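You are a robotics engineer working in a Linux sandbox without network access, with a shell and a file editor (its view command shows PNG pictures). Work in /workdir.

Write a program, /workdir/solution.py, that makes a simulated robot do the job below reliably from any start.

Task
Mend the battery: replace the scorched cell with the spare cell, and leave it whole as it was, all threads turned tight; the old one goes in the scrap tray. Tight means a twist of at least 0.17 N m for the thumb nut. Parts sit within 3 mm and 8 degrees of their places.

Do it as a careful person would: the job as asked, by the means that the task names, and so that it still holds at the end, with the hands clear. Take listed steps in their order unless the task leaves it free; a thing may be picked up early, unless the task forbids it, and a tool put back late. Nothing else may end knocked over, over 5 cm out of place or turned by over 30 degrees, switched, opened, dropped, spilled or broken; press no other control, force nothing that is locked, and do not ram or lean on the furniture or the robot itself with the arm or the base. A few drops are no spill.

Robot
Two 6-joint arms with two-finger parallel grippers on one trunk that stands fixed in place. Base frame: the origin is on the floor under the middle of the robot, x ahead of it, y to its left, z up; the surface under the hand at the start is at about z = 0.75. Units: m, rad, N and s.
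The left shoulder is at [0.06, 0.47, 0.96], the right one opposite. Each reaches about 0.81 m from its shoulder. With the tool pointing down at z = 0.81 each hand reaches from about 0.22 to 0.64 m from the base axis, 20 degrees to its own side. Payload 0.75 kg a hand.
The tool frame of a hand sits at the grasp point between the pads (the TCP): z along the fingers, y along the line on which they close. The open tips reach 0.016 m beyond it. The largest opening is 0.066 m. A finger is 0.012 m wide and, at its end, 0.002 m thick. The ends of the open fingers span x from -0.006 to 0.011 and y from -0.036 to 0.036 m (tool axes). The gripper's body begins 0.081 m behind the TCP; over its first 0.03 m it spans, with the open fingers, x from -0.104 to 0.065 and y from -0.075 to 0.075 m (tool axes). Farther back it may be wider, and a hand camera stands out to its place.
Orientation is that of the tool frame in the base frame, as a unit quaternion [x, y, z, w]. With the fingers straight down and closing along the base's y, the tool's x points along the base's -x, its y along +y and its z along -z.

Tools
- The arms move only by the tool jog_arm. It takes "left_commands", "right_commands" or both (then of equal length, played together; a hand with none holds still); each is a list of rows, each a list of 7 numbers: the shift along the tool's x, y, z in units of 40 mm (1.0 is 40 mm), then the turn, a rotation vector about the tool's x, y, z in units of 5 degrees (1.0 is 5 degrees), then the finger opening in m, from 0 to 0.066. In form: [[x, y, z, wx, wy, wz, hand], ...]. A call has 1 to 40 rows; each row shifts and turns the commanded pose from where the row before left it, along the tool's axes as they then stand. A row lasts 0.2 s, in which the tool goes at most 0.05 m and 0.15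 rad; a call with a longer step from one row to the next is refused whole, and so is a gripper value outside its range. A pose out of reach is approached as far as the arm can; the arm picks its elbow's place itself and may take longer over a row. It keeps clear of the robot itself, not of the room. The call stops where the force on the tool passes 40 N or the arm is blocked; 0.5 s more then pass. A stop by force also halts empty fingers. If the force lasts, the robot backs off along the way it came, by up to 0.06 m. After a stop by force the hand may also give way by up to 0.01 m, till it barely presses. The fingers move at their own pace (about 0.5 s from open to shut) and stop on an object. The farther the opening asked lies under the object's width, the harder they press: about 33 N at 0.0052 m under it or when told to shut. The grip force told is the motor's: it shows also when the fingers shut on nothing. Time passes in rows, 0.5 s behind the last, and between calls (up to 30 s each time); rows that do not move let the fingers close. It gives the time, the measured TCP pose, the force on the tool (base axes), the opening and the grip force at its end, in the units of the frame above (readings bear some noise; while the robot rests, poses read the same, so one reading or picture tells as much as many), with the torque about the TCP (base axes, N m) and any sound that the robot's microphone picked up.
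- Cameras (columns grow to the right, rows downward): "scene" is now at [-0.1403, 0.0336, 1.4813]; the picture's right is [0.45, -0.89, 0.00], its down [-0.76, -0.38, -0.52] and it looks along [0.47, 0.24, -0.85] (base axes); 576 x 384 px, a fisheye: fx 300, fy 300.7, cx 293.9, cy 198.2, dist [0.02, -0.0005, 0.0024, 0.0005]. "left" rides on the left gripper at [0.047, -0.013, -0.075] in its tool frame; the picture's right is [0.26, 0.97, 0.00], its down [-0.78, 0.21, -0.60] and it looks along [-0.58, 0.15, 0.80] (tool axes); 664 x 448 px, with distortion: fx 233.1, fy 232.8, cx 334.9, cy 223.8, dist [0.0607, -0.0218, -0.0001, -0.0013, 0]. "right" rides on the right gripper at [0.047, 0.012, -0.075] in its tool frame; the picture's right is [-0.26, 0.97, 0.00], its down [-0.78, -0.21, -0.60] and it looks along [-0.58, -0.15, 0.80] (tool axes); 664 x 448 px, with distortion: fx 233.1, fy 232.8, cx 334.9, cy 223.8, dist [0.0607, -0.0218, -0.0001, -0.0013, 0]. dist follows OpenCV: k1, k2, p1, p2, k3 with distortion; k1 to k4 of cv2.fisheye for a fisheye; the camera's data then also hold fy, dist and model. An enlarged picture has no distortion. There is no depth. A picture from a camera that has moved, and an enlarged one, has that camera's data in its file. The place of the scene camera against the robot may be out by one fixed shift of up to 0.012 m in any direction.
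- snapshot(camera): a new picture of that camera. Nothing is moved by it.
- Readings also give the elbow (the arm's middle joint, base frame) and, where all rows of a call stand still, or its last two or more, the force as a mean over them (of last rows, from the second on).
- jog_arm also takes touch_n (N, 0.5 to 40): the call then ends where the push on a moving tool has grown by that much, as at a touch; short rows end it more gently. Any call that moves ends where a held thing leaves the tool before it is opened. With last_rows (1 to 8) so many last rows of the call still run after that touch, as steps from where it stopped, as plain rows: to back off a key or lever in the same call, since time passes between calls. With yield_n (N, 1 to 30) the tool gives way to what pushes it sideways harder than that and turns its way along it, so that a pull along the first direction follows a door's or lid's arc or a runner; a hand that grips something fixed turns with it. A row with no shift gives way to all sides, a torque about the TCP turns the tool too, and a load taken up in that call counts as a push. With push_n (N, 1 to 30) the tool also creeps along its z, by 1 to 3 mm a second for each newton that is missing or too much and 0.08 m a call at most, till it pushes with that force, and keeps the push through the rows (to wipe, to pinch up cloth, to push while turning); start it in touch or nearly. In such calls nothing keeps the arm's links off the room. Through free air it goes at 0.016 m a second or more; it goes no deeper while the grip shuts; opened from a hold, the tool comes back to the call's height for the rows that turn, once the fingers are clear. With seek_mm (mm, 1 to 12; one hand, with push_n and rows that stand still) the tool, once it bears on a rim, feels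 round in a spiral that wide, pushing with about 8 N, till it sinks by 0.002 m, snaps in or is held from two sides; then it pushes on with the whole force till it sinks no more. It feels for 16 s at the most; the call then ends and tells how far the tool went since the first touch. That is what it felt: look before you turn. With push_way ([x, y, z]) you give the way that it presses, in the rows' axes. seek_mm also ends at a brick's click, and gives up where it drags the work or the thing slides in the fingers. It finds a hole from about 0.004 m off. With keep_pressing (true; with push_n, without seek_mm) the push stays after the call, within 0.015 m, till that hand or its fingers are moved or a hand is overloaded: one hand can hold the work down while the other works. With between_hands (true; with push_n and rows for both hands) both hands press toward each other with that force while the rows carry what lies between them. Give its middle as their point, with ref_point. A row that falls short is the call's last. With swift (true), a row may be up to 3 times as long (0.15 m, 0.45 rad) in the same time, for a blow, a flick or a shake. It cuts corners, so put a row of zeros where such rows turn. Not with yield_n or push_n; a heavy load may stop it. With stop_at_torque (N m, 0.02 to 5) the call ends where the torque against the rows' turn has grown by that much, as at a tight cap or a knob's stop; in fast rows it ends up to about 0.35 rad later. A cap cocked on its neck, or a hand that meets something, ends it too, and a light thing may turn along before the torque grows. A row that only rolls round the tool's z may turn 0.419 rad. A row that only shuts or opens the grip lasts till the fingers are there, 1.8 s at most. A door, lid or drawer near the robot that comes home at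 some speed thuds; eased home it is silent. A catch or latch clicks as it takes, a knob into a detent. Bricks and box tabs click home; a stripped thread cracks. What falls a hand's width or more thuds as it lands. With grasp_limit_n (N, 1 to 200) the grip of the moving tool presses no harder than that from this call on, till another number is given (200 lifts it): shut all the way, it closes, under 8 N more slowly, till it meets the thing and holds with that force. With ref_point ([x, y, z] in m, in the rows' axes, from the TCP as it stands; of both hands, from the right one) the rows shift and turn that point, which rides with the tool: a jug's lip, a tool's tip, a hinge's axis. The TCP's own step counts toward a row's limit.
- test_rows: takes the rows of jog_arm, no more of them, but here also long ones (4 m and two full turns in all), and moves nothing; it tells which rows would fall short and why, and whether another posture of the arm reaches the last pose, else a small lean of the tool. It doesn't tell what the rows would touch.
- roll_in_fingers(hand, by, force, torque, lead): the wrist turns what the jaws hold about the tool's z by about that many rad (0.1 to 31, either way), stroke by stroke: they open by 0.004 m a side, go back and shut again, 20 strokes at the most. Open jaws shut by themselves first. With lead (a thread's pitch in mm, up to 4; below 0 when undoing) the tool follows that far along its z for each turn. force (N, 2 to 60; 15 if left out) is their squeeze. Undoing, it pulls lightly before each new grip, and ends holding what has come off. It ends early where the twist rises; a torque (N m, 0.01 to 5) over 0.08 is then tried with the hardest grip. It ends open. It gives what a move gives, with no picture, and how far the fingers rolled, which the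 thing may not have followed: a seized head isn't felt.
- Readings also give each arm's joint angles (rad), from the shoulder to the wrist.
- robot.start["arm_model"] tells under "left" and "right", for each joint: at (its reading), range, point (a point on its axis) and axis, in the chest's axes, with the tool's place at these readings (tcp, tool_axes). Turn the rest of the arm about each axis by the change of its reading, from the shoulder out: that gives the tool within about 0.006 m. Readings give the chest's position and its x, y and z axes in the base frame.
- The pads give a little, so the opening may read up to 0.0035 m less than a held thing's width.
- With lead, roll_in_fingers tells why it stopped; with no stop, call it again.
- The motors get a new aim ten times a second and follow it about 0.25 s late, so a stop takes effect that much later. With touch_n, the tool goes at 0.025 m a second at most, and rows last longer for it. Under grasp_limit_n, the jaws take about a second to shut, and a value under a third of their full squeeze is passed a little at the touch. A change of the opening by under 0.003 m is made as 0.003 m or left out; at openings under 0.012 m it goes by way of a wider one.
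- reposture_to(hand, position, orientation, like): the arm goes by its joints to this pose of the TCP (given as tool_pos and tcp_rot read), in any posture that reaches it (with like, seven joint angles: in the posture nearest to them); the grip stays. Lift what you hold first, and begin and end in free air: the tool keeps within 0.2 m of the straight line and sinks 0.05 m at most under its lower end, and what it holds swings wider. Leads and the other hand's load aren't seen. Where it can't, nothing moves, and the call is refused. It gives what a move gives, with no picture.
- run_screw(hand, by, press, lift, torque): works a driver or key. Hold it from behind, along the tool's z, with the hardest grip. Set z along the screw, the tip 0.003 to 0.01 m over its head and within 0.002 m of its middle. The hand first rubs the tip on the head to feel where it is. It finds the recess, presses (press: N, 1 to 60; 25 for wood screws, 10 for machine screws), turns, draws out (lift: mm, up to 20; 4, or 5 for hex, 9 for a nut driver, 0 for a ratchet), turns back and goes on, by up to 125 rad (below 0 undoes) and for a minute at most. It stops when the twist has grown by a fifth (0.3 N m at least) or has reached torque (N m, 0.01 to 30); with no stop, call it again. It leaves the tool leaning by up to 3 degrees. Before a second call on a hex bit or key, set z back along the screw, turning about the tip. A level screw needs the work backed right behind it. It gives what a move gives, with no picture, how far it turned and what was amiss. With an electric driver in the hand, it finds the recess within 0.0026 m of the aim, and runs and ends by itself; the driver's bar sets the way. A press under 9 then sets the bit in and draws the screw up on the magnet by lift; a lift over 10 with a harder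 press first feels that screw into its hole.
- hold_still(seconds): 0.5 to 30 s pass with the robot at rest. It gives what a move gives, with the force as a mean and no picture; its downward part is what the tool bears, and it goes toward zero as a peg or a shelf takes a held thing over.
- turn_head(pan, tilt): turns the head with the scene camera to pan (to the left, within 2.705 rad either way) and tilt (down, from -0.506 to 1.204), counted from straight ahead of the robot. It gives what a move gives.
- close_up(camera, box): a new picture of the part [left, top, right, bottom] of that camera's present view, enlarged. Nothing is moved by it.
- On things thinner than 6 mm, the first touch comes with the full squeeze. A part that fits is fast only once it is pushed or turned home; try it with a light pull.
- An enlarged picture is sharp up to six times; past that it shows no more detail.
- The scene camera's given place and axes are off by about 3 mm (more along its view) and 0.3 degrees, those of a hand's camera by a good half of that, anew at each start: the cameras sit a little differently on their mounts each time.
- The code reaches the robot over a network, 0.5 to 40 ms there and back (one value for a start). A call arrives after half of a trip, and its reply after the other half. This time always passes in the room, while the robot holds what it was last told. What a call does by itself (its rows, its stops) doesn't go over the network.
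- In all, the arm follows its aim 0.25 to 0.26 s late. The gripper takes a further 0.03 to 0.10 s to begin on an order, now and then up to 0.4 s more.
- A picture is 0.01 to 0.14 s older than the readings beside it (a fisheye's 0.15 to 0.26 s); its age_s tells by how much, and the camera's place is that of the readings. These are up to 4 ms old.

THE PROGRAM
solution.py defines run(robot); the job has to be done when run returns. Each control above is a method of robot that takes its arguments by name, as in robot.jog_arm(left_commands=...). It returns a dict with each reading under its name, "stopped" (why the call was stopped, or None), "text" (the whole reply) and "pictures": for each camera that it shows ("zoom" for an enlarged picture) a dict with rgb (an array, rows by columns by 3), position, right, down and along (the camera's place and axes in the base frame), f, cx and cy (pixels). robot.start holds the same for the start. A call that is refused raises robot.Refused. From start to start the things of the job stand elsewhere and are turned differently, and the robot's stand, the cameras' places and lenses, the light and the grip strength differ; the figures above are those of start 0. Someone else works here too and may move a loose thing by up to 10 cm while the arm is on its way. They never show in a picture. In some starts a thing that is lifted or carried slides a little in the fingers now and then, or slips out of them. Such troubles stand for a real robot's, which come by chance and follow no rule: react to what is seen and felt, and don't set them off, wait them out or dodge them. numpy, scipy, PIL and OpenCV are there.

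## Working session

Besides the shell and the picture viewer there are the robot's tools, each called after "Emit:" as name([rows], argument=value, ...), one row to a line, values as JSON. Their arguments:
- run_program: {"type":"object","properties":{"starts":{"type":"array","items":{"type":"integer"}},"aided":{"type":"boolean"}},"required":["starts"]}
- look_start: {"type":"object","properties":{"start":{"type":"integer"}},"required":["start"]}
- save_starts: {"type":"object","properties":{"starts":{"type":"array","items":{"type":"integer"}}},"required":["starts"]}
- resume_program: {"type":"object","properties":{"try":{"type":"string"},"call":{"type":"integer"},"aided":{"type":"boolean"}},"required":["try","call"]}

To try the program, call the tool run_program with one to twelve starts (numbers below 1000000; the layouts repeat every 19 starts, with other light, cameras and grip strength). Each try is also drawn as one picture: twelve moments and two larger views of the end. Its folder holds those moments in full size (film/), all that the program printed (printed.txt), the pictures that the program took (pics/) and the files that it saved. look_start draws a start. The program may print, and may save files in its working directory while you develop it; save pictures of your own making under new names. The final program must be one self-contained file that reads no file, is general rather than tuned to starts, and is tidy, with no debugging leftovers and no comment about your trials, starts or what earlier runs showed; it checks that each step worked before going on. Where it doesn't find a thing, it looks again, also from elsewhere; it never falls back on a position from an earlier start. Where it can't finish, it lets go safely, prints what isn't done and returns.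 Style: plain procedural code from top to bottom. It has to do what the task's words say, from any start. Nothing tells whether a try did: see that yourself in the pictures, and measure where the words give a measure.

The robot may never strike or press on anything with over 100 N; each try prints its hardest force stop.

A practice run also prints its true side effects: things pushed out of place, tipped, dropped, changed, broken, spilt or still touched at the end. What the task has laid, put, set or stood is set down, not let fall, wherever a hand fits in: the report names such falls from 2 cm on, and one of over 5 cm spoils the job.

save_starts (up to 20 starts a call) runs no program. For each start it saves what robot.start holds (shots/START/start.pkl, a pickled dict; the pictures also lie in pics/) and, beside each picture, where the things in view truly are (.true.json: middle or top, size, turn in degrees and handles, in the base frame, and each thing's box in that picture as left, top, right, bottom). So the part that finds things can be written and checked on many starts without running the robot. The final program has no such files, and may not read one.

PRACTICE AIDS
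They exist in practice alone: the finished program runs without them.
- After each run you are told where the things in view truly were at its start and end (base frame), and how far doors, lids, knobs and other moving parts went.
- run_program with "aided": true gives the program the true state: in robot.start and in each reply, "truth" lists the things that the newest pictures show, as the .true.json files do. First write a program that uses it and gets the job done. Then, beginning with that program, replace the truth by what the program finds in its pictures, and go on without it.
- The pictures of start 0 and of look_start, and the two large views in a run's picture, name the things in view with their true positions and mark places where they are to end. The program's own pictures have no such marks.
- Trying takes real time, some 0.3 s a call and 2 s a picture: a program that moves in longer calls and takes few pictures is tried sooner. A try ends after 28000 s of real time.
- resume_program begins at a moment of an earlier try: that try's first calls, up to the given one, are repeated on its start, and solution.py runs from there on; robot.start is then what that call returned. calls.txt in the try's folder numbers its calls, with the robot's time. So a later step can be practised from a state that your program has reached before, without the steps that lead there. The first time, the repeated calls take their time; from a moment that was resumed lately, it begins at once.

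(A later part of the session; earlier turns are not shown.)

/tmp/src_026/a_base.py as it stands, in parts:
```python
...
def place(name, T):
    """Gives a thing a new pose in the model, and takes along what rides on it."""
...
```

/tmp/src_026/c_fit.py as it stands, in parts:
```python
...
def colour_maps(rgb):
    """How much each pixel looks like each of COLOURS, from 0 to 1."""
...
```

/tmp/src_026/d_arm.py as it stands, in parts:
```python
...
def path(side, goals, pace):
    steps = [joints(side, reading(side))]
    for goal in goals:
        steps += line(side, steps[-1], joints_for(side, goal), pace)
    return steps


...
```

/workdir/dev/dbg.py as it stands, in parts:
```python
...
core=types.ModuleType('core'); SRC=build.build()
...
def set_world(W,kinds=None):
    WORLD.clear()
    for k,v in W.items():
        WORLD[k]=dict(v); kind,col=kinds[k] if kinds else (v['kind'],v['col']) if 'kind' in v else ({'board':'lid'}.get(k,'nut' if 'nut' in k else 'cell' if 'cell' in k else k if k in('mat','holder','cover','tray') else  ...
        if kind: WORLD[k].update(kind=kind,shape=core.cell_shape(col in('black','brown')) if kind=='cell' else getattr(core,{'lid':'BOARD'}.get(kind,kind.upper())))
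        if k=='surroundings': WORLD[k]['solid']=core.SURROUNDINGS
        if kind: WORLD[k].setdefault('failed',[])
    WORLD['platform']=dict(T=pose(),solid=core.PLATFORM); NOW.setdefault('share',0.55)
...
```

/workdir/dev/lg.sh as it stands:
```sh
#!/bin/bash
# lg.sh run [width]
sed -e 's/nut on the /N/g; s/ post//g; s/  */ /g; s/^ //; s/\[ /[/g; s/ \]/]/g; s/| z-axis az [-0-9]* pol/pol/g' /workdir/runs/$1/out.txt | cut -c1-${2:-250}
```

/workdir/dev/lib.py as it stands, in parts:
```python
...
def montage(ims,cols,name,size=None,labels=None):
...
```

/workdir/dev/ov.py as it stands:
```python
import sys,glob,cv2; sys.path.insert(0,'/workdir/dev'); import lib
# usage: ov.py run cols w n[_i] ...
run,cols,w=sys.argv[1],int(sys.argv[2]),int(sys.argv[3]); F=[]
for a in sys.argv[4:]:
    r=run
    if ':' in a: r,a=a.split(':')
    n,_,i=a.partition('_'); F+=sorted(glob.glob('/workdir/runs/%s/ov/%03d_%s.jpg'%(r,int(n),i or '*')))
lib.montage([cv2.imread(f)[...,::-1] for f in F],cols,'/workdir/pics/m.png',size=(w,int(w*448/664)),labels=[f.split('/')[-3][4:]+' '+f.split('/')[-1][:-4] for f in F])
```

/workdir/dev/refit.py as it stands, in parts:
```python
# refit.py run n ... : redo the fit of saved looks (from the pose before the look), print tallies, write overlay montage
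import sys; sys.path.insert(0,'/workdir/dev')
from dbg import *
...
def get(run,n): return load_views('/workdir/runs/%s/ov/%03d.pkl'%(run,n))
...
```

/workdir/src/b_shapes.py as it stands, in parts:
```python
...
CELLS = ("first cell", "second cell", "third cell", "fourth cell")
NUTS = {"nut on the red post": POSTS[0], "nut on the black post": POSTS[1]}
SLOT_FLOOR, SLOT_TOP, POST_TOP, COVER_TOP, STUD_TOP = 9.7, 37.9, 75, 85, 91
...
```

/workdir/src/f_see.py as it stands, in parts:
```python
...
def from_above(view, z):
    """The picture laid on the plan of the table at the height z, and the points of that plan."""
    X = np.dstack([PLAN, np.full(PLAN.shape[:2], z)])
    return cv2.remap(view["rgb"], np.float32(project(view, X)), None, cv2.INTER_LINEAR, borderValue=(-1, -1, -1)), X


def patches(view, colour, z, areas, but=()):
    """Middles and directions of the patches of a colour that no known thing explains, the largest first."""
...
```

```bash
cd /workdir && dev/lg.sh 027_start44 230 | grep -B14 -A22 "slipped out"
```

```text
223 242.9 move right 1 miss [3.7 0.2 9.4 0.2 -0.8 0.1] F [2. 2.8 24.3] Tz -0.16 gap 26.9 {'pace': 0.004, 'touching': True}
227 243.8 look#58 right d [-0.5 0.4 -0.3 0. -0. 0.2] board[0.4 0.2 -0.1 -0.8 1.3 0.4] | board 83/84 cover 79/115 spare 38/38
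228 245.1 move right 1 miss [0.3 0.1 0.5 0. -0.2 -0.1] F [-6.2 -3.5 9.3] Tz -0.11 gap 27.0 {'pace': 0.008, 'touching': True}
229 246.0 move right 1 miss [3.7 0.8 3.4 0.3 -0.6 -0.] F [6.7 4.7 16.5] Tz -0.05 gap 27.0 {'pace': 0.01}
230 246.9 move right 1 miss [3.4 0.7 3.4 0.4 -0.8 -0.] F [4.6 3.7 16.1] Tz -0.05 gap 27.0 {'pace': 0.01}
231 247.8 move right 1 miss [3.3 0.7 3.4 0.4 -0.7 -0.2] F [4.8 2.5 16.7] Tz 0.06 gap 27.0 {'pace': 0.01}
232 248.8 move right 1 miss [2.7 0.7 3.3 0.3 -0.7 -0.4] F [12.5 9. 17.3] Tz 0.09 gap 27.0 {'pace': 0.01}
233 249.7 move right 1 miss [2.6 0.6 3.3 0.3 -0.7 -0.4] F [4.3 3. 17.1] Tz 0.01 gap 27.0 {'pace': 0.01}
236 249.7 look#59 right d [1.6 -0.8 0.4 -0.1 -0. -0.7] board[0.1 1.1 -0.1 -3. 0.1 -0.] | board 85/85 cover 107/115 spare 39/39
237 251.0 move right 1 miss [2.6 -0.3 4.2 0.5 -0.5 -0.9] F [-4.4 -5.1 16.1] Tz 0.26 gap 27.4 {'pace': 0.01}
238 251.9 move right 1 miss [2.6 -0.2 4.2 0.3 -0.6 -0.8] F [7.4 5.5 21.2] Tz 0.37 gap 27.4 {'pace': 0.01}
239 252.8 move right 1 miss [2.5 -0.2 4.2 0.2 -0.6 -0.8] F [0.4 -4.6 20.9] Tz 0.39 gap 27.4 {'pace': 0.01}
240 253.7 move right 1 miss [2.5 -0.2 4.2 0.1 -0.6 -0.7] F [8.7 3.9 23.2] Tz 0.39 gap 27.4 {'pace': 0.01}
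241 254.6 move right 1 miss [2.5 -0.2 4.2 0.1 -0.6 -0.5] F [7.5 2.4 24.3] Tz 0.52 gap 27.4 {'pace': 0.01}
241 254.6 PRINT Trouble: the board slipped out.
241 254.6 RECOVER
242 255.5 grip right 0.0424 F [4.9 1. 28.9] Tz 0.09 gap 40.3
242 255.5 travel right (256.6 -332.3 1090.0 yaw 35 lean -0 q [37 -9 94 -2 97 0])
243 261.0 move right 5 miss [-1.6 2.2 -14.6 -1.1 2.4 1.9] F [4.4 5.3 3.1] Tz 0.03 gap 42.2 
245 261.0 guess#60 mat True (327.4 -129.1 756.0 pol 0.0, x az 0.1) mat 277/314 TRIED 288/318
245 261.0 guess#61 holder True (350.1 -159.6 756.0 pol 0.0, x az 0.4) holder 666/686 first 91/105 second 29/37 third 0/104 fourth 34/38 TRIED 823/971
246 261.0 guess#62 Nred True (280.1 -13.1 756.0 pol 0.0, x az -125.3) Nred 60/60 TRIED 60/60
247 261.0 guess#63 Nblack True (279.8 -248.4 756.0 pol 0.0, x az 173.0) Nblack 61/61 TRIED 61/61
247 261.0 guess#64 tray True (327.3 212.3 750.0 pol 0.0, x az 102.8) tray 47/47 TRIED 47/47
248 261.0 guess#65 spare cell True (416.4 -295.9 782.5 pol 0.0, x az 11.4) spare 128/157 TRIED 129/157
248 261.0 guess#66 board True (468.5 -183.7 750.0 pol 0.0, x az 3.4) board 10/34 cover 125/126 TRIED 135/160
248 261.0 CHECKPOINT take_off_the_lid calls 248
248 261.0 STEP find_scorched
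251 261.0 CHECKPOINT find_scorched calls 251
251 261.0 STEP scrap_the_old_cell
251 261.0 PLAN scorched cell 18 right from (348.7 -176.6 826.2 yaw 75 lean -0 q [46 38 90 -2 54 -29]) to mat (336.6 -11.6 816.5 yaw 75 lean -0 q [59 60 50 -1 72 -17]) False cpu 6.3
251 261.0 REACH right scorched cell
251 261.0 travel right (348.7 -176.6 866.2 yaw 75 lean -0 q [46 33 88 -2 61 -29])
252 272.6 move right 5 miss [-7.6 -4.9 -14.3 -1.9 2.1 1.3] F [2.2 2.1 4.2] Tz -0.00 gap 65.9 
253 272.6 look#67 right d [-0.1 3.3 -7. -3.1 0.1 -0.2] board[-0.7 -0.8 0. -0. -0. -0.2] tray[-0.4 0.9 0. 0. 0. 0.1] spare[-2.2 1.3 -0. -0. -0. 1.8] | mat 182/182 holder 262/267 first 81/81 second 40/40 fourth 17/22 cover 90/90 tra
254 273.9 move right 1 miss [-5.4 -3.1 -9.7 -1.1 1.2 0.4] F [8.2 8.4 -1.2] Tz -0.00 gap 33.0 
255 273.9 look#68 right d [0.1 0.8 0.2 0. 0.1 -0.] holder[-0.1 0.5 0. 0. 0. 0.] board[-0. 0.5 0. -0. -0. -0.] spare[-0.1 0.6 -0. -0. 0. 1.3] | mat 103/103 holder 169/170 first 64/64 second 40/40 fourth 18/18 board 8/11 cover 68/71
```

```bash
cd /workdir && dev/lg.sh 027_start44 200 | awk '/STEP take_off_the_lid/{p=1} p' | sed -n '1,3p;16,42p'; echo; dev/lg.sh 027_start74 215 | grep -B42 -m1 "STOPPED"
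```

```text
163 205.7 STEP take_off_the_lid
163 205.7 PLAN board 9 right from (348.3 -160.0 860.5 yaw 1 lean 0 q [46 33 87 1 59 43]) to mat (482.5 -180.0 779.5 yaw 1 lean -0 q [34 57 63 1 60 31]) True cpu 0.1
163 205.7 REACH right board
177 217.6 SET_DOWN right board mat
177 217.6 travel right (482.6 -180.0 799.0 yaw 1 lean 1 q [34 55 62 1 63 31])
178 221.6 move right 5 miss [-0. 0.5 0.6 0.1 0.4 -0.2] F [3. 1.6 3.4] Tz -0.05 gap 24.8 
179 221.6 look#48 right d [0.2 2.9 3. 0.1 0.2 1.3] spare[3.3 -2. -0. -0. -0. 0.4] | mat 13/13 board 65/65 cover 92/93 spare 43/43
182 221.6 look#49 right d [-0.4 0.4 1.9 0.4 -0.2 0.2] spare[0.2 -0.3 -0. -0. 0. -1.] | mat 13/13 board 63/64 cover 122/123 spare 42/42
183 223.4 move right 1 miss [0.5 1.9 2.6 0.3 -0.1 0.1] F [-3.1 -1.3 6.1] Tz -0.07 gap 24.8 {'pace': 0.01}
186 223.4 look#50 right d [1.6 -0.2 -0.2 0.5 1.2 -0.5] | mat 6/6 board 63/64 cover 115/126 spare 23/23
187 225.1 move right 1 miss [2.9 2.1 7.6 0.7 -0.4 -0.2] F [6.5 4.2 13.] Tz 0.11 gap 24.8 {'pace': 0.004, 'touching': True}
191 226.0 look#51 right d [1.5 -1.7 -1.2 1.2 2.2 -0.2] board[0.3 0.1 -0. -0.5 0.9 0.1] | mat 4/4 board 63/64 cover 117/124 spare 18/18
192 227.3 move right 1 miss [-0.5 -0.5 -1.3 -0.1 0.1 0.] F [3.9 1.9 -5.9] Tz 0.02 gap 24.8 {'pace': 0.008, 'touching': True}
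193 228.2 move right 1 miss [0.9 1.1 4.4 0.5 -0.3 -0.3] F [12.4 7.4 -2.5] Tz 0.05 gap 24.8 {'pace': 0.01}
196 228.2 look#52 right d [-0.7 0.7 2.4 -0.3 -1.8 -0.1] | mat 6/6 board 63/64 cover 117/126 spare 25/25
197 230.1 move right 1 miss [1.7 1.1 8.6 0.5 -0.7 -0.2] F [-12.5 -8.5 12.6] Tz 0.05 gap 25.0 {'pace': 0.004, 'touching': True}
201 231.0 look#53 right d [1.2 0.8 0.6 0.3 0.9 -0.3] board[0.6 0.5 -0.1 -1.6 1.8 0.2] | mat 5/5 board 62/63 cover 118/124 spare 22/22
202 232.3 move right 1 miss [0. 0. 0.5 0. 0. 0.] F [-1. -0.9 4.] Tz -0.04 gap 25.0 {'pace': 0.008, 'touching': True}
203 233.2 move right 1 miss [2.7 2.5 5.9 0.9 -0.5 -0.4] F [11.5 8.4 -1.3] Tz 0.14 gap 25.0 {'pace': 0.01}
204 234.2 move right 1 miss [1.6 1.7 5.1 0.3 -0.6 -0.5] F [5.1 3.1 7.4] Tz 0.24 gap 25.0 {'pace': 0.01}
205 235.1 move right 1 miss [1.1 1. 3.2 0.2 -0.5 -0.5] F [-1.4 0. 10.4] Tz 0.08 gap 25.3 {'pace': 0.01}
208 235.1 look#54 right d [-2.1 -0.6 0.7 0.8 -0.6 0.8] board[0.1 0.7 -0.2 -2.4 0.6 0.3] | mat 5/5 board 64/64 cover 113/124 spare 25/25
209 236.8 move right 1 miss [1.9 1.4 8.8 0.5 -0.4 0.6] F [-10. -8. 16.9] Tz -0.04 gap 25.8 {'pace': 0.004, 'touching': True}
213 237.7 look#55 right d [-2.7 -0.3 2. 0.4 -1.3 0.9] board[0.6 0.5 -0.2 -2.4 2.2 -0.2] | board 75/77 cover 102/121 spare 27/27
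214 239.0 move right 1 miss [0.1 -0.1 1.8 -0. 0. 0.1] F [0.1 -0.1 11.6] Tz 0.09 gap 25.8 {'pace': 0.008, 'touching': True}
215 239.9 move right 1 miss [0.2 1.1 4.1 0.1 -0.2 1.] F [-10. -7.8 11.4] Tz -0.17 gap 26.4 {'pace': 0.01}
218 239.9 look#56 right d [-1.7 0.3 0.5 0.2 -0.5 0.6] board[0.3 0.7 -0.2 -2.9 1.2 -0.7] | mat 4/5 board 75/80 cover 99/115 spare 36/36
219 241.2 move right 1 miss [-0.2 1.7 4.8 0.1 0. 1.1] F [-12.8 -8.1 13.7] Tz -0.29 gap 26.9 {'pace': 0.01}
222 241.2 look#57 right d [2.6 -1.9 -1.5 -0.2 -0. -1.7] board[0.3 -0. -0.1 -0.9 0.7 0.2] spare[-0.7 1.3 0. 0. -0. 0.5] | mat 8/8 board 81/82 cover 85/122 spare 42/42
223 242.9 move right 1 miss [3.7 0.2 9.4 0.2 -0.8 0.1] F [2. 2.8 24.3] Tz -0.16 gap 26.9 {'pace': 0.004, 'touching': True}

157 260.8 sweep -30 100 -> -8 miss [1.4 -0.1 -0. -0. -0.1 -0.3] F [-11.6 -16.2 0.2] Tz 0.00 gap 39.8 h 3.5 pack (492.6 -109.4 756.0 pol 0.0, x az 0.0) 
159 260.8 look#34 right d [-6.4 -1.5 3.1 -1.2 -2.4 -0.] holder[-4.2 -1.7 0. -0. 0. -0.2] Nred[-0.1 0.1 0.5 -0. -0.1 -0.] | mat 41/42 holder 552/559 first 8/10 second 9/9 third 6/8 fourth 10/10 cover 72/88 Nred 127/1
160 262.1 move right 1 miss [0.4 1.4 0.3 -0.1 -0.2 0.1] F [-12.2 -16. -0.7] Tz -0.05 gap 39.8 {'pace': 0.01}
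161 263.1 move right 1 miss [0. 1.2 0.7 -0.1 -0. 0.2] F [4.4 5.6 -2.9] Tz 0.03 gap 39.8 {'pace': 0.01}
162 264.0 move right 1 miss [0. 1.4 1.1 0.1 0.1 -0.2] F [13.5 19.5 -1.2] Tz -0.03 gap 39.8 {'pace': 0.01}
163 264.9 move right 1 miss [0.3 0.7 0.1 0.1 -0.3 -0.1] F [13.9 17.8 -1.] Tz -0.00 gap 39.8 {'pace': 0.01}
165 266.7 grip right 0 F [1.8 2.2 -0.5] Tz 0.02 gap 23.5
166 273.4 move right 16 miss [-0.6 0.7 0.4 -0.4 0.1 -0.1] F [-8.6 -3.5 0.2] Tz 0.04 gap 23.5 {'touching': True}
166 273.4 sweep -30 -8 -> 100 miss [-0.2 0.4 0.4 -0.4 0.1 -0.1] F [-8.6 -3.5 0.2] Tz 0.04 gap 23.5 h 4.0 pack (488.4 -111.2 756.0 pol 0.0, x az -0.2) 
168 273.4 look#35 right d [2.7 5.4 -0.7 0.6 0.9 -0.2] holder[1.5 4.4 -0. -0. 0. -0.1] Nred[0.2 1.6 -0.3 0.4 0.9 0.] spare[0.1 1.6 -0. -0. 0. -0.3] | mat 90/90 cover 47/47 Nred 57/58 tray 37/37 spare 60/60
168 273.4 COMES_OFF right Nred
169 274.8 move right 1 miss [-3.2 -0.5 -5.8 -0.7 0.2 0.5] F [-3.6 -0.4 -10.5] Tz -0.08 gap 23.5 {'pace': 0.004, 'touching': True}
171 274.8 look#36 right d [1.5 0.1 -0.1 -0. 0.6 0.1] holder[-0.6 0.3 -0. -0. 0. 1.] Nred[3.4 0.1 -0.3 1. 0.7 0.] spare[-0.1 0.8 -0. -0. 0. -0.1] | mat 88/88 cover 45/45 Nred 63/65 tray 32/32 spare 57/57
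172 276.1 move right 1 miss [-1.7 -0.5 -0.3 -0.3 0.5 -0.1] F [17.9 14.6 -2.6] Tz 0.08 gap 23.5 {'touching': True}
173 277.0 grip right 0.04 F [17. 12.6 -1.4] Tz 0.04 gap 40.5
174 283.5 move right 16 miss [-0.1 -3. 0.1 0. 0.1 0.2] F [-10.4 -15.2 0.3] Tz 0.01 gap 40.5 {'touching': False}
174 283.5 sweep -30 100 -> -8 miss [-0.1 -3. 0.1 0. 0.1 0.2] F [-10.4 -15.2 0.3] Tz 0.01 gap 40.5 h 4.1 pack (489.3 -106.5 756.0 pol 0.0, x az 0.7) 
176 283.5 look#37 right d [-4.4 -3.9 1. -0.5 -1.6 0.2] holder[-2.8 -4. 0. -0. 0. 0.1] | mat 43/43 holder 558/566 first 10/10 second 9/9 third 7/9 fourth 11/11 cover 74/88 Nred 123/128 Nblack 16/18
177 284.9 move right 1 miss [-1.2 -1.1 -0.4 -0.3 0.1 -0.2] F [-2.9 -2.7 1.2] Tz -0.01 gap 40.5 {'pace': 0.01}
178 285.8 move right 1 miss [0.1 0.9 -0.9 -0.1 0.1 0.1] F [-11.9 -15.3 -1.2] Tz -0.01 gap 40.5 {'pace': 0.01}
180 287.7 grip right 0 F [9. 14. 3.1] Tz -0.04 gap 23.5
181 294.4 move right 16 miss [-0.8 1.4 -0.2 -0.3 0.1 -0.2] F [-14.5 -8.4 -0.3] Tz 0.04 gap 23.5 {'touching': True}
181 294.4 sweep -30 -8 -> 100 miss [0.1 1. -0.2 -0.3 0.1 -0.2] F [-14.5 -8.4 -0.3] Tz 0.04 gap 23.5 h 4.4 pack (486.4 -110.5 756.0 pol 0.0, x az 0.8) 
183 294.4 look#38 right d [3. 3.6 -0.8 0.6 1. -0.2] holder[1.9 3.8 -0. -0. 0. -0.3] Nred[0.4 1.4 -0.6 0.7 0.7 0.] spare[0.2 -1.1 -0. -0. 0. -1.9] | mat 91/91 cover 47/47 Nred 56/58 tray 33/33 spare 58/58
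184 295.6 grip right 0.04 F [-2.4 -1.2 0.8] Tz 0.01 gap 39.4
185 302.4 move right 16 miss [0. -2.5 -0.4 -0.2 0. -0.2] F [-11. -15.9 -0.6] Tz 0.05 gap 39.4 {'touching': False}
185 302.4 sweep -30 100 -> -8 miss [0. -2.5 -0.4 -0.2 0. -0.2] F [-11. -15.9 -0.6] Tz 0.05 gap 39.4 h 4.1 pack (488.3 -106.7 756.0 pol 0.0, x az 0.5) 
187 302.4 look#39 right d [-3.2 -3.6 0.7 -0.6 -1. 0.2] holder[-1.9 -3.8 0. -0. -0. 0.2] Nred[-0.2 0.1 0.7 -0.1 -0.1 0.] | mat 45/47 holder 554/565 first 8/9 second 8/8 third 8/9 fourth 10/10 cover 73/87 Nred 117/124
188 303.7 move right 1 miss [-0.5 -0.4 -0.5 0. 0.3 0.2] F [-12.2 -17.2 -0.1] Tz 0.01 gap 39.4 {'pace': 0.01}
190 305.5 grip right 0 F [-0.3 2.1 0.] Tz -0.04 gap 23.8
191 312.3 move right 16 miss [0.6 1.4 0.1 -0.1 -0.1 -0.1] F [-13.8 -7.5 -0.7] Tz 0.08 gap 23.8 {'touching': True}
191 312.3 sweep -30 -8 -> 100 miss [1.6 1. 0.1 -0.1 -0.1 -0.1] F [-13.8 -7.5 -0.7] Tz 0.08 gap 23.8 h 4.8 pack (486.4 -110.5 756.0 pol 0.0, x az 0.7) 
193 312.3 look#40 right d [3.2 4.5 -0.5 0.6 1.2 -0.3] holder[2.7 4.8 -0. -0. 0. -0.8] Nred[0.3 1.7 -0.7 0.7 0.9 0.] spare[-0.3 1. -0. -0. 0. -1.] | mat 95/95 cover 47/47 Nred 56/57 tray 38/38 spare 60/60
193 312.3 COMES_OFF right Nred
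194 313.7 move right 1 miss [2. -2.9 0.8 -1. -0.1 0.1] F [-12.2 -9.2 -11.8] Tz 0.07 gap 23.8 {'pace': 0.004, 'touching': True}
196 313.7 look#41 right d [6.3 0.2 -2.5 -0. 2.4 0.2] holder[5.4 -0.3 0. 0. -0. 0.2] Nred[0.3 -0.1 -1.9 1.6 2.1 0.] spare[-0.3 2.3 -0. -0. 0. 1.1] | mat 97/97 holder 12/13 cover 22/46 Nred 52/52 tray 47/47 spare 61/6
196 313.7 LIFT Nred
197 315.9 move right 1 miss [3.4 -7.3 -11.3 -1.9 0.4 0.3] F [-7.6 -8.6 -15.2] Tz -0.06 gap 23.5 {'pace': 0.008, 'touching': True}
199 315.9 look#42 right d [-7.4 -6.7 2.8 0.2 -2.9 -0.3] holder[-10.4 5.4 0. 0. -0. 1.4] Nred[-0.3 0.3 -1.3 1.1 -10.3 -0.5] spare[0.7 -8.1 -0. -0. 0. -0.1] | mat 41/134 holder 0/17 cover 22/59 Nred 45/45 tray 48/48 s
199 315.9 PLAN Nred 80 right from (495.0 -37.5 902.2 yaw 100 lean -28 q [36 66 25 27 78 -65]) to mat (332.8 19.4 770.3 yaw 90 lean -19 q [56 59 62 18 44 -43]) True cpu 0.7
199 315.9 SET_DOWN right Nred mat
199 315.9 travel right (332.8 19.4 790.3 yaw 90 lean -19 q [56 57 62 18 47 -42])
200 315.9 STOPPED jog_arm stopped in row 14 (right hand): the force on the tool passed its limit at 43 N (the readings are from after the stop); the commanded pose is now the measured one
```

```bash
cd /workdir && dev/lg.sh 027_start48 230 | grep -B8 -A24 -m1 "has been moved" | grep -v " move "; dev/lg.sh 027_start48 260 | grep -B2 "not where" | grep look
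```

```text
434 583.1 look#111 left d [-6. 0.9 -0.3 0.1 -0.3 0.3] holder[-6.1 0.7 -0. -0. 0. 0.2] spare[-10.6 0. 0. 0. -0. -0.4] | mat 27/28 holder 796/906 first 75/84 second 54/54 fourth 52/52 Nblack 12/28 spare 183/187
434 583.1 PLAN spare cell 1 right from (367.2 -122.2 816.5 yaw 45 lean -0 q [49 47 75 -3 60 7]) to holder (435.5 -132.4 826.2 yaw 75 lean -0 q [43 53 61 -3 68 -30]) True cpu 0.2
434 583.1 REACH right spare cell
434 583.1 travel left (256.6 332.3 1090.0 yaw -35 lean -0 q [-32 -10 97 2 93 8])
435 589.7 travel right (367.2 -122.2 856.5 yaw 45 lean -0 q [49 43 73 -3 66 7])
437 594.4 look#112 right d [-0.2 -0.6 -0.2 0.1 0. 0.] holder[4.9 1.2 0. 0. 0. -0.5] Nblack[-0.6 -1.3 0. 0. -0. 0.3] spare[7.6 -0.2 0. -0. -0. 0.8] | mat 90/114 holder 594/684 first 107/107 second 45/45 board 37/39 cover 79/80 Nbla
437 594.4 PRINT Trouble: the Nblack has been moved.
437 594.4 RECOVER
437 594.4 travel right (256.6 -332.3 1090.0 yaw 35 lean -0 q [37 -8 93 -3 97 4])
440 599.7 guess#113 mat True (421.6 -82.8 756.0 pol 0.0, x az -0.3) mat 235/301 TRIED 294/304
440 599.7 guess#114 holder True (439.4 -112.9 756.0 pol 0.0, x az 2.7) holder 595/733 first 83/96 second 33/37 fourth 29/38 TRIED 735/903
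440 599.7 guess#115 board True (291.7 -124.9 750.0 pol 0.0, x az 2.7) board 19/46 cover 134/140 TRIED 154/186
441 599.7 guess#116 Nred True (381.0 52.6 756.0 pol 0.0, x az -82.5) Nred 61/61 TRIED 61/61
442 599.7 guess#117 Nblack False (0.0 0.0 9000.0 pol 0.0, x az 0.0) TRIED 6/61
442 599.7 guess#118 tray True (395.2 256.3 750.0 pol 0.0, x az 83.4) tray 46/46 TRIED 46/46
443 599.7 guess#119 spare cell True (372.5 -120.9 788.5 pol 0.0, x az -31.5) spare 144/165 TRIED 145/165
444 599.7 guess#120 Nblack False (0.0 0.0 9000.0 pol 0.0, x az 0.0) TRIED 4/59
445 599.7 guess#121 Nblack True (415.5 80.1 756.0 pol 0.0, x az 179.9) Nblack 21/21 TRIED 21/21
445 599.7 PLAN spare cell 1 right from (373.3 -123.9 816.8 yaw 45 lean -10 q [49 42 84 -4 46 7]) to holder (439.6 -133.2 826.5 yaw 90 lean -10 q [39 50 68 6 58 -52]) True cpu 0.2
445 599.7 REACH right spare cell
445 599.7 travel right (373.3 -123.9 856.8 yaw 45 lean -10 q [49 38 82 -4 52 7])
447 606.1 look#122 right d [-1.4 1.8 0. 0. -0.1 -0.9] holder[-1.3 0.8 -0. 0. 0. -0.8] spare[-1.5 1.7 0. -0. -0. -0.7] | mat 60/93 holder 652/716 first 95/96 second 42/42 fourth 15/15 cover 37/51 spare 144/158
449 607.5 look#123 right d [-1.8 1.3 -0.2 -0.3 -0. 0.1] holder[-1.8 0.7 0. 0. -0. 0.2] board[-3.1 3.1 -0. -0. -0. -0.8] spare[-1.8 0.9 0. -0. -0. -0.6] | mat 71/77 holder 491/534 first 93/94 second 45/45 fourth 9/9 cover 41/41 spa
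452 609.4 look#124 right d [0.5 -0.5 0.3 0.3 0.4 0.6] holder[0.6 0.6 -0. -0. 0. 0.5] board[0.4 -0.2 0. 0. 0. 0.7] spare[0.9 -0.1 0. 0. -0. -0.2] | mat 43/47 holder 316/322 first 94/94 second 47/47 cover 41/41 spare 284/290
454 611.6 grip right 0 F [0.7 -0.6 0.5] Tz -0.02 gap 16.9
454 611.6 LIFT spare cell
516 671.1 look#141 left d [5.5 4.5 -2.5 -0.3 -0.4 -1.2] holder[2.3 0.8 0. 0. -0. 2.] Nred[0.2 1.7 0. -0. -0. -1.2] | mat 165/165 holder 42/42 cover 9/13 Nred 46/46 tray 0/5
523 684.8 look#147 left d [-0.3 0.1 -0.7 -0.2 -0.2 0.8] holder[4.3 0.2 0. 0. -0. 1.6] Nred[1. -0.6 -0. -0. -0. 0.] | mat 185/191 holder 62/68 board 0/4 cover 17/21 Nred 61/61
530 699.0 look#153 left d [0.7 0.2 0.3 0.2 -0. 0.2] holder[4.8 0.1 0. 0. -0. 3.] | mat 169/170 holder 68/69 cover 16/17 Nred 54/54 tray 4/4
537 713.0 look#159 left d [-1.2 -0.2 0.2 0.3 0.2 -0.1] holder[1.2 -0.3 0. 0. -0. 0.9] | mat 160/161 holder 114/133 first 4/4 board 24/30 cover 42/49 Nred 59/59
544 726.8 look#165 left d [0.7 0.2 -0.5 -0.5 -0.2 -0.1] holder[4.6 0. 0. 0. -0. 2.9] Nred[0.1 0. -0. -0. -0. 0.9] | mat 187/191 holder 65/74 cover 19/23 Nred 61/61
551 741.3 look#171 left d [0.5 -0.1 0.5 0.2 0.2 0.3] holder[4.9 0.1 0. 0. -0. 3.] | mat 168/168 holder 68/70 cover 17/18 Nred 53/53 tray 4/4
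```

```bash
cd /workdir && dev/lg.sh 027_start48 400 | grep "PLAN\|Nblack\[" | cut -c1-330 | head -30; python dev/ov.py 027_start48 3 660 111 112 117 120 121 109; cp pics/m.png pics/m48.png; python dev/ov.py 027_start44 2 900 48_0 51_0 57_0 66
```

```text
12 21.3 PLAN board 49 right from (445.8 -114.2 860.5 yaw 0 lean 0 q [43 54 51 -3 76 45]) to mat (296.5 -130.0 779.5 yaw 0 lean -0 q [56 43 90 -3 48 58]) True cpu 0.4
164 299.5 PLAN Nred 80 right from (432.7 -29.3 913.0 yaw 115 lean -26 q [42 60 34 22 81 -74]) to mat (378.0 48.8 778.6 yaw 30 lean -25 q [63 66 49 -22 47 45]) True cpu 0.9
186 322.3 look#46 right d [-1.3 -0.4 -0.2 0.2 -0.1 0.3] holder[-1.3 -0.3 -0. 0. -0. 0.4] Nblack[-0.1 -0. 0.5 -0. -0.1 0.] | mat 69/69 holder 54/54 board 2/14 cover 46/46 Nblack 117/117
231 376.5 look#53 right d [-0.1 -0.7 -0. 0.6 0.6 -0.3] holder[1. -0.4 -0. 0. -0. -0.5] Nblack[-0.6 -0.2 -0.3 -0.2 0.4 -0.] | mat 182/185 holder 104/105 board 115/124 cover 47/51 Nblack 63/63
239 384.5 look#55 right d [-0.9 -0.7 -0.4 0.5 0.4 -0.1] holder[0.2 -0.6 -0. 0. -0. 0.] Nblack[-0.6 -0.1 -0.3 -0.2 0.4 0.] | mat 186/194 holder 101/102 board 117/125 cover 51/54 Nblack 63/63
247 392.6 look#57 right d [-0.4 -0.5 -0.3 0.6 0.6 -0.2] holder[0.4 -0.5 -0. 0. -0. -0.1] Nblack[-0.9 -0.6 -0.1 -0.1 0.3 0.] | mat 183/190 holder 102/103 board 114/125 cover 49/53 Nblack 62/62
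253 396.5 look#59 right d [1. 0.5 0.3 -0. 0.2 0.] holder[0. 0.5 -0. -0. -0. -0.1] Nblack[-0.3 0.2 0.3 0.2 -0.8 0.3] | mat 273/277 holder 105/106 board 108/122 cover 106/111 Nred 13/14 Nblack 63/63
253 396.5 PLAN Nblack 80 right from (445.0 -201.4 913.5 yaw -163 lean -1 q [36 39 67 -3 75 -159]) to mat (375.7 -190.1 777.8 yaw 15 lean 1 q [43 44 88 -4 50 31]) True cpu 1.2
260 407.4 look#62 right d [0.4 -0.9 -0.8 0.1 -0.2 0.1] holder[0.2 -1.1 0. -0. -0. -0.7] Nblack[-0.2 0.1 0. 0.1 -1.2 -0.1] | mat 68/73 holder 91/91 fourth 15/15 Nblack 56/63
264 409.7 look#63 right d [-0.2 0.2 0.9 0.2 0.2 -0.1] holder[1. 0.2 0. -0. -0. -0.3] Nblack[-0.1 0.1 -0. -0.2 -0.7 -0.1] | mat 67/72 holder 85/85 fourth 15/15 Nblack 58/63
268 412.4 look#64 right d [-0.8 1. 0.1 -0.4 -0. -0.6] holder[-1.1 0.7 0. -0. 0. 0.4] Nblack[-1.7 2.2 -0. 0. -0. -0.] | mat 79/86 holder 183/192 fourth 22/22 cover 33/33 Nblack 119/120
268 412.4 PLAN board 49 right from (440.6 -114.4 860.5 yaw 3 lean 0 q [44 54 52 -3 76 43]) to mat (296.5 -129.9 779.5 yaw 3 lean -0 q [56 43 90 -3 49 55]) True cpu 0.3
270 415.9 look#65 right d [1.4 -0.1 0.7 -0. -0.1 -0.1] holder[1.9 0.2 -0. 0. -0. 0.] board[-0.1 0. 0.6 0.2 -0.1 -0.2] Nblack[1.3 0.3 0. 0. -0. -0.] | mat 89/94 holder 246/275 board 100/116 cover 80/82 Nblack 58/61 spare 25/26
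286 425.9 look#69 right d [0.6 -0.5 1.2 0.1 -0.2 -0.1] Nblack[0.1 0.1 0. 0. -0. 0.6] | mat 111/121 holder 286/326 board 46/46 cover 93/109 Nblack 61/61 spare 39/44
308 442.4 PLAN scorched cell 18 right from (441.5 -130.5 826.2 yaw 75 lean -0 q [43 54 59 -3 68 -30]) to mat (377.8 -122.2 816.5 yaw 45 lean 0 q [48 48 73 -3 60 6]) False cpu 5.2
322 462.8 look#79 right d [-1.9 -0.1 0.5 -0.1 -0.4 0.4] holder[-0.6 -0.4 0. -0. 0. -0.1] board[-1.8 -0.7 -0. -0. -0. 0.1] Nblack[-0.9 0.6 0. 0. -0. 1.] | mat 69/73 holder 208/230 second 5/5 board 6/8 cover 57/58 Nblack 58/59 scorched 50/63
324 462.8 look#80 right d [0. -0.4 -0.3 0. 0. 0.] Nblack[-0.1 -0.2 0. 0. -0. 1.4] scorched[0.3 -0.1 -0.2 -0.7 -0.6 -0.1] | mat 70/79 holder 227/239 second 6/6 board 6/8 cover 57/58 Nblack 61/61 scorched 103/118
331 466.9 look#82 right d [1.5 -1.9 0.6 0.3 0.3 0.2] holder[1.3 -1. 0. -0. 0. -0.] board[1. -0.6 -0. -0. -0. 0.3] Nblack[1.5 -1.4 -0. -0. 0. 0.2] scorched[-2.1 0.1 0. 1.1 -3.1 -0.] | mat 61/67 holder 189/198 second 6/6 cover 50/52 Nblack 60/60 scorched 57/68
335 469.7 look#83 right d [-1. 1. 0.6 -0. -0.1 -0.4] holder[-1. 0.4 0. 0. 0. -0.2] board[-0.8 1.6 -0. -0. -0. -0.2] Nblack[-1.6 1. 0. 0. -0. -0.7] scorched[-1.8 -1. -0. -0. 0. 4.] | mat 84/94 holder 429/487 first 101/101 second 40/40 fourth 9/9 board 7/9 cover 60/60 Nblack 60/60 scorched 219/261
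335 469.7 PLAN scorched cell 18 left from (366.3 -120.5 812.7 yaw -30 lean -60 q [-73 66 59 88 35 -106]) to tray (392.2 232.4 772.1 yaw -97 lean 30 q [-46 53 79 27 69 42]) True cpu 0.2
343 484.0 look#86 left d [0.1 -2.3 -0.1 -0.1 0.1 0.6] holder[0.3 -1.1 0. 0. 0. 0.7] Nblack[0.3 -1. 0. -0. -0. -0.7] scorched[1.1 -1.5 -0. 0. 0. -0.9] | mat 81/84 holder 564/636 fourth 42/42 Nblack 73/79 scorched 131/152
368 506.6 PLAN spare cell 1 left from (454.8 141.4 770.2 yaw -90 lean -0 q [-39 58 63 2 58 54]) to mat (506.0 183.9 770.9 yaw -90 lean 1 q [-33 62 56 3 63 61]) False cpu 14.2
370 523.6 look#93 left d [0.5 0.8 -1.8 0.1 0.2 0.6] holder[1.4 0.2 0. 0. -0. -0.2] Nblack[0.2 -1. 0. -0. -0. -0.2] spare[-0.6 1.2 -1.4 0.3 -0. 0.4] | mat 210/212 holder 290/311 first 43/44 second 13/13 fourth 9/9 Nblack 75/75 tray 0/5 spare 136/138
397 541.1 PLAN spare cell 1 left from (513.0 213.4 768.4 yaw 91 lean 30 q [-19 56 73 -38 47 -79]) to mat (368.2 -119.5 812.8 yaw -30 lean -59 q [-72 66 60 86 32 -104]) False cpu 2.7
418 574.1 look#106 left d [-1.2 -4.3 5.6 -1. 0.1 -0.6] holder[-2.7 -6.1 0. -0. 0. -0.5] Nblack[3.9 -18.7 0. 0. -0. -0.4] spare[-0.4 0.1 1.2 -0.2 2. 0.5] | mat 31/33 holder 516/598 first 51/54 second 24/24 fourth 8/8 Nblack 21/64 spare 79/81
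420 574.1 look#107 left d [-0.9 -1.2 -0.1 0. -0.2 0.7] holder[-0.7 -0.1 0. -0. 0. 0.8] Nblack[1.4 -1.6 -0. 0. 0. -0.3] spare[-0.2 0.1 0.4 0.1 1.3 -0.2] | mat 34/36 holder 774/895 first 51/54 second 24/24 fourth 12/12 Nblack 20/65 spare 123/131
423 576.2 look#108 left d [4.8 -0.2 0.3 -0. 0.4 -0.8] holder[5. -0.6 0. 0. -0. -0.6] Nblack[-2.9 -2.3 0. 0. -0. -0.1] | mat 41/43 holder 592/654 first 8/9 second 7/7 Nblack 12/74 spare 137/143
426 577.6 look#109 left d [-1.6 -1.1 -0.3 -0. -0.3 0.3] holder[-1.4 -0.7 0. 0. 0. 0.1] Nblack[-2. -0.7 -0. -0. 0. -0.4] | mat 44/49 holder 578/651 first 9/9 second 7/7 Nblack 16/76 spare 128/143
430 580.1 look#110 left d [-0.6 0.1 -0. 0.1 0. 0.2] holder[-0.7 0.1 0. 0. 0. 0.2] Nblack[-0.2 -0.5 0. -0. 0. -0.2] spare[-0. 0.6 -0. 0.5 0.1 -1.] | mat 61/66 holder 511/571 first 4/4 second 4/4 Nblack 14/70 spare 135/143
434 583.1 PLAN spare cell 1 right from (367.2 -122.2 816.5 yaw 45 lean -0 q [49 47 75 -3 60 7]) to holder (435.5 -132.4 826.2 yaw 75 lean -0 q [43 53 61 -3 68 -30]) True cpu 0.2
```

View /workdir/pics/m48.png

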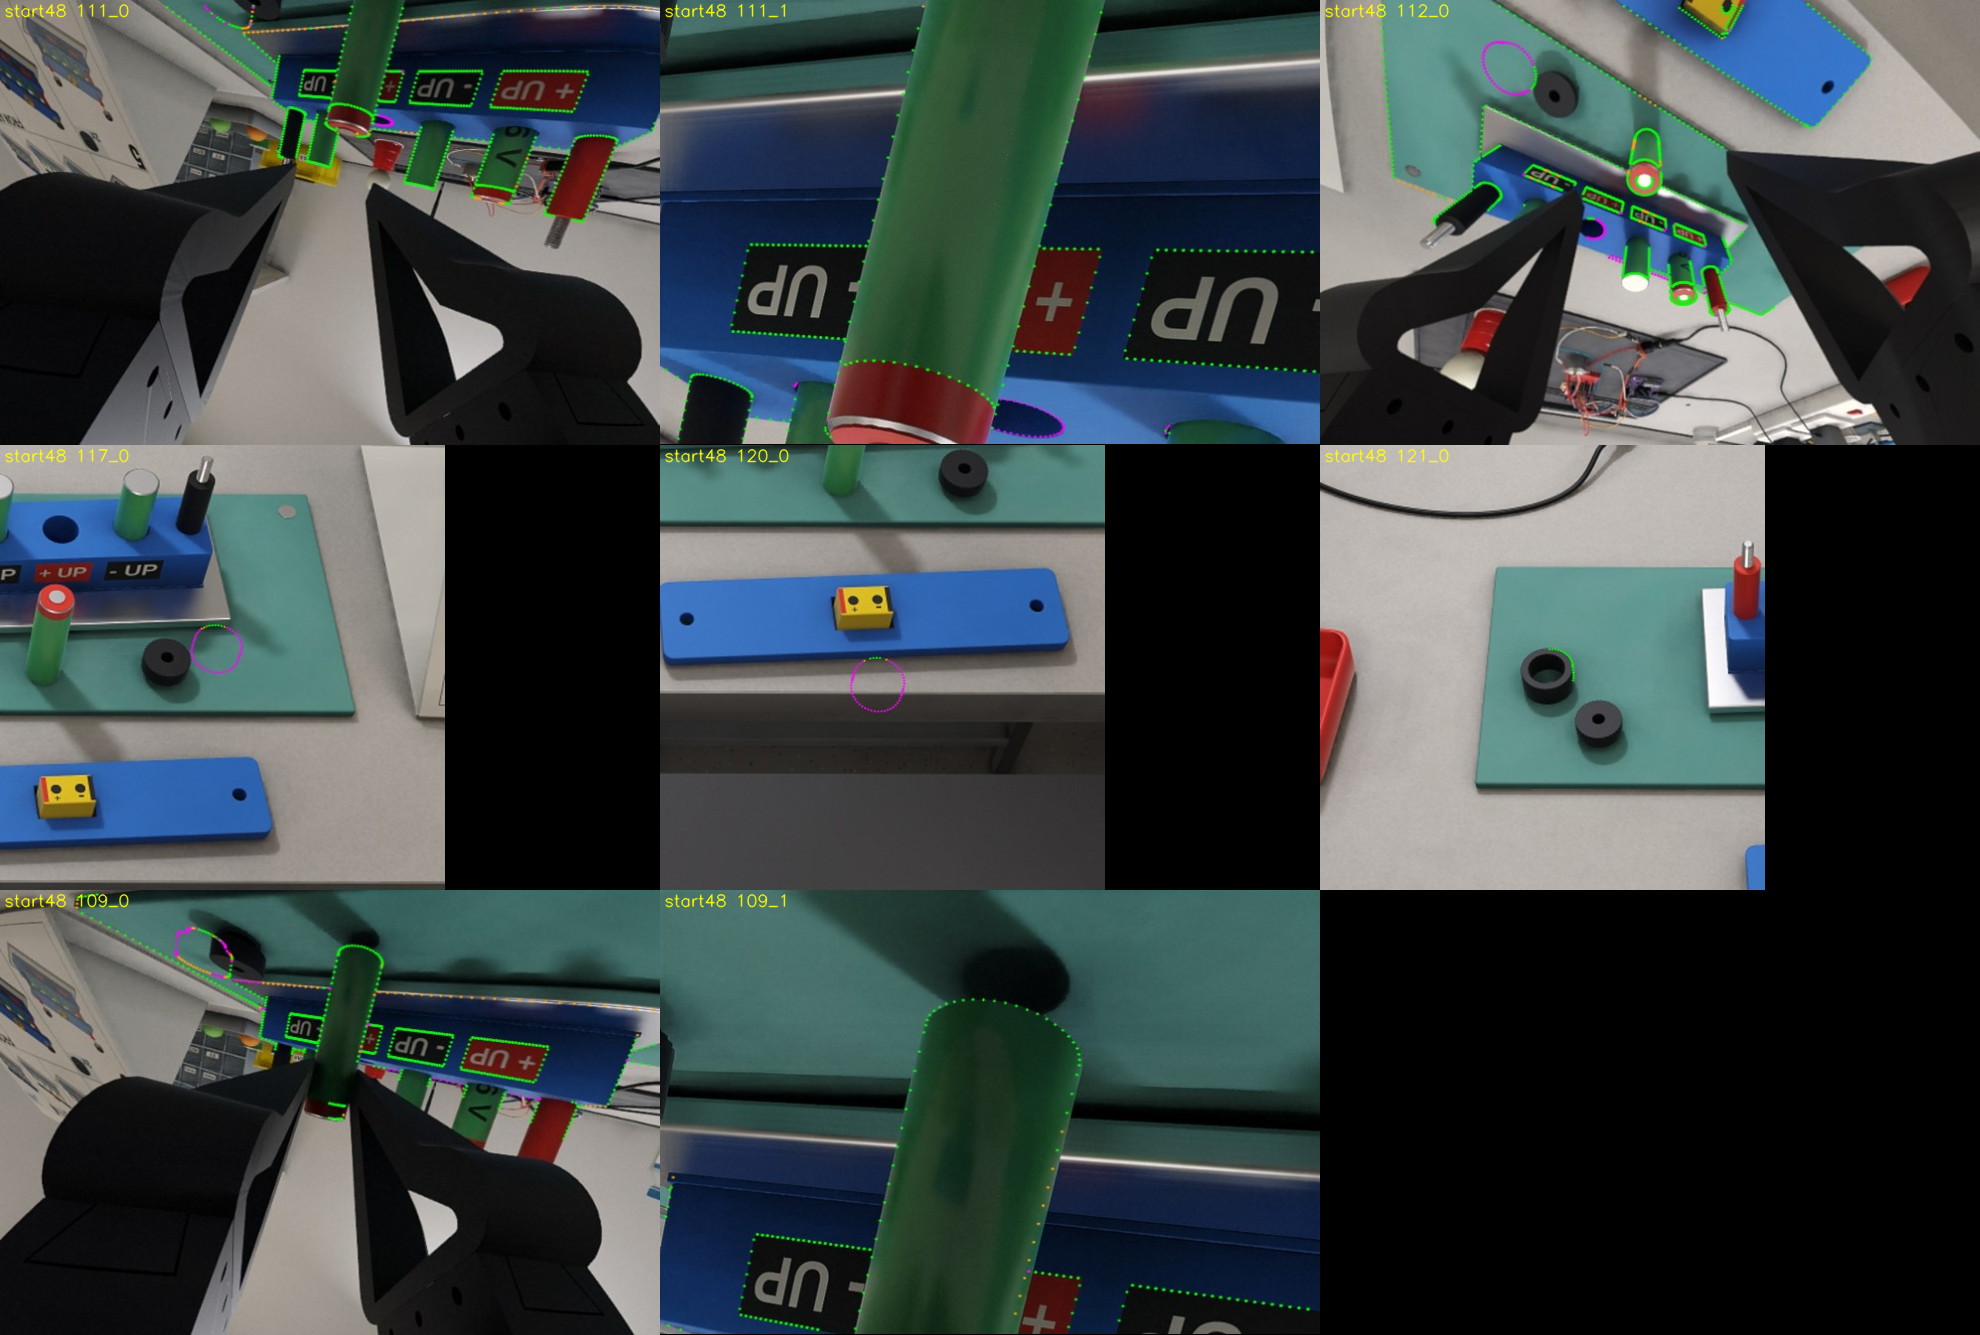

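View /workdir/pics/m.png

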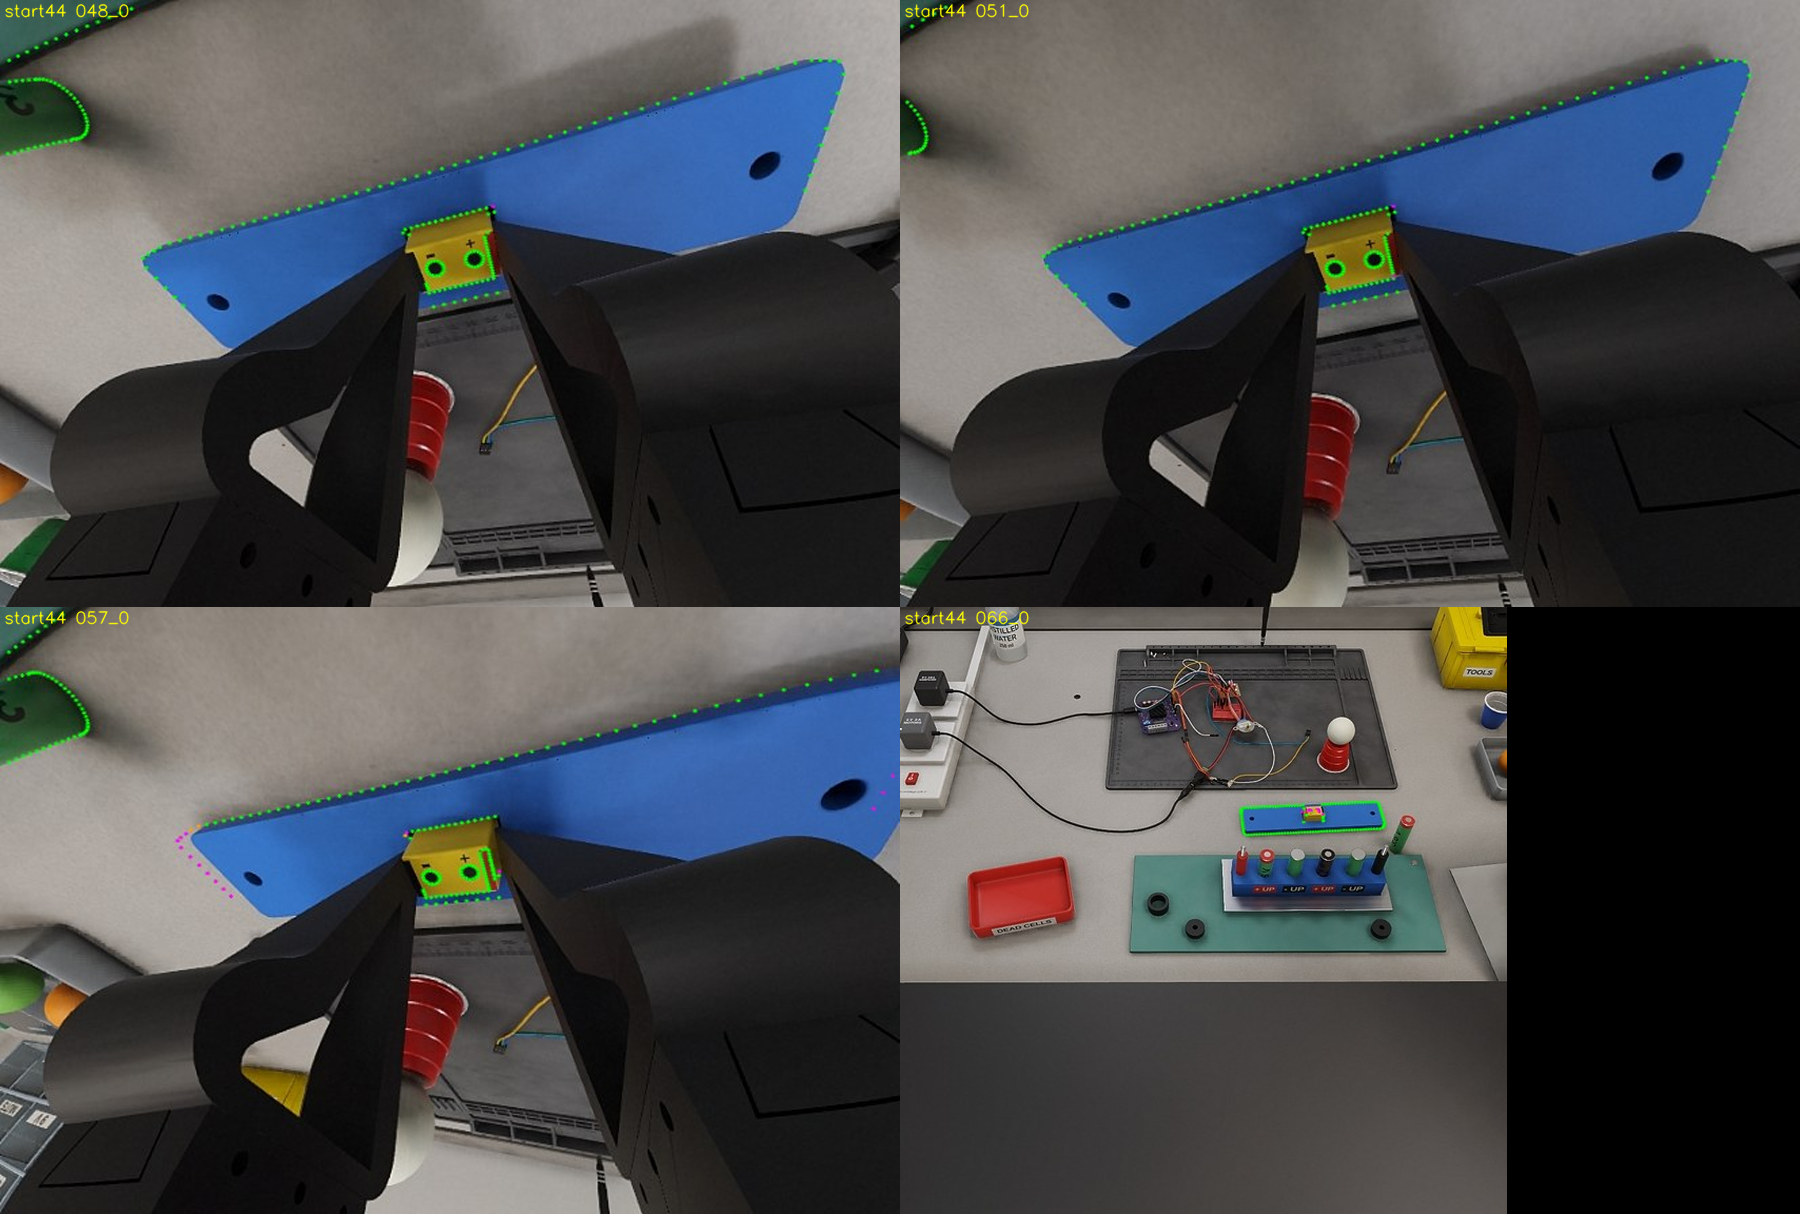

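```bash
cd /workdir && cat > dev/t12.py <<'E'
import sys; sys.path.insert(0,'/workdir/dev')
from refit import *
d=get('027_start48',113); set_world(d['world']); v=d['views'][0]; name='nut on the black post'
place(name,NOWHERE)
for m,di in core.patches(v,'black',0.765,(60,50000),[name]): print(m/MM)
rgb,X=from_above(v,0.765)
m=colour_maps(np.maximum(rgb,0))[...,COLOURS.index('black')]
ims=[np.uint8(np.clip(rgb,0,255))[::-1,::-1][100:320,200:480],np.uint8(255*np.dstack([m]*3))[::-1,::-1][100:320,200:480]]
lib.montage(ims,2,'/workdir/pics/m.png',size=(840,660))
E
python dev/t12.py
```

```text
[695.8 -57.4 765. ]
[752.  45. 765.]
[759.1 212.2 765. ]
[ 386.2 -179.6  765. ]
[398. -66. 765.]
[719.7 463.6 765. ]
[337. -83. 765.]
[ 258.1 -129.1  765. ]
[344.  257.6 765. ]
[415.  81. 765.]
[564. 406. 765.]
[539.2  91.6 765. ]
[533.8 173.3 765. ]
[ 632. -407.  765.]
[797. 458. 765.]
[566. 458. 765.]
[396.7 257.8 765. ]
[ 705. -424.  765.]
[ 713. -136.  765.]
```

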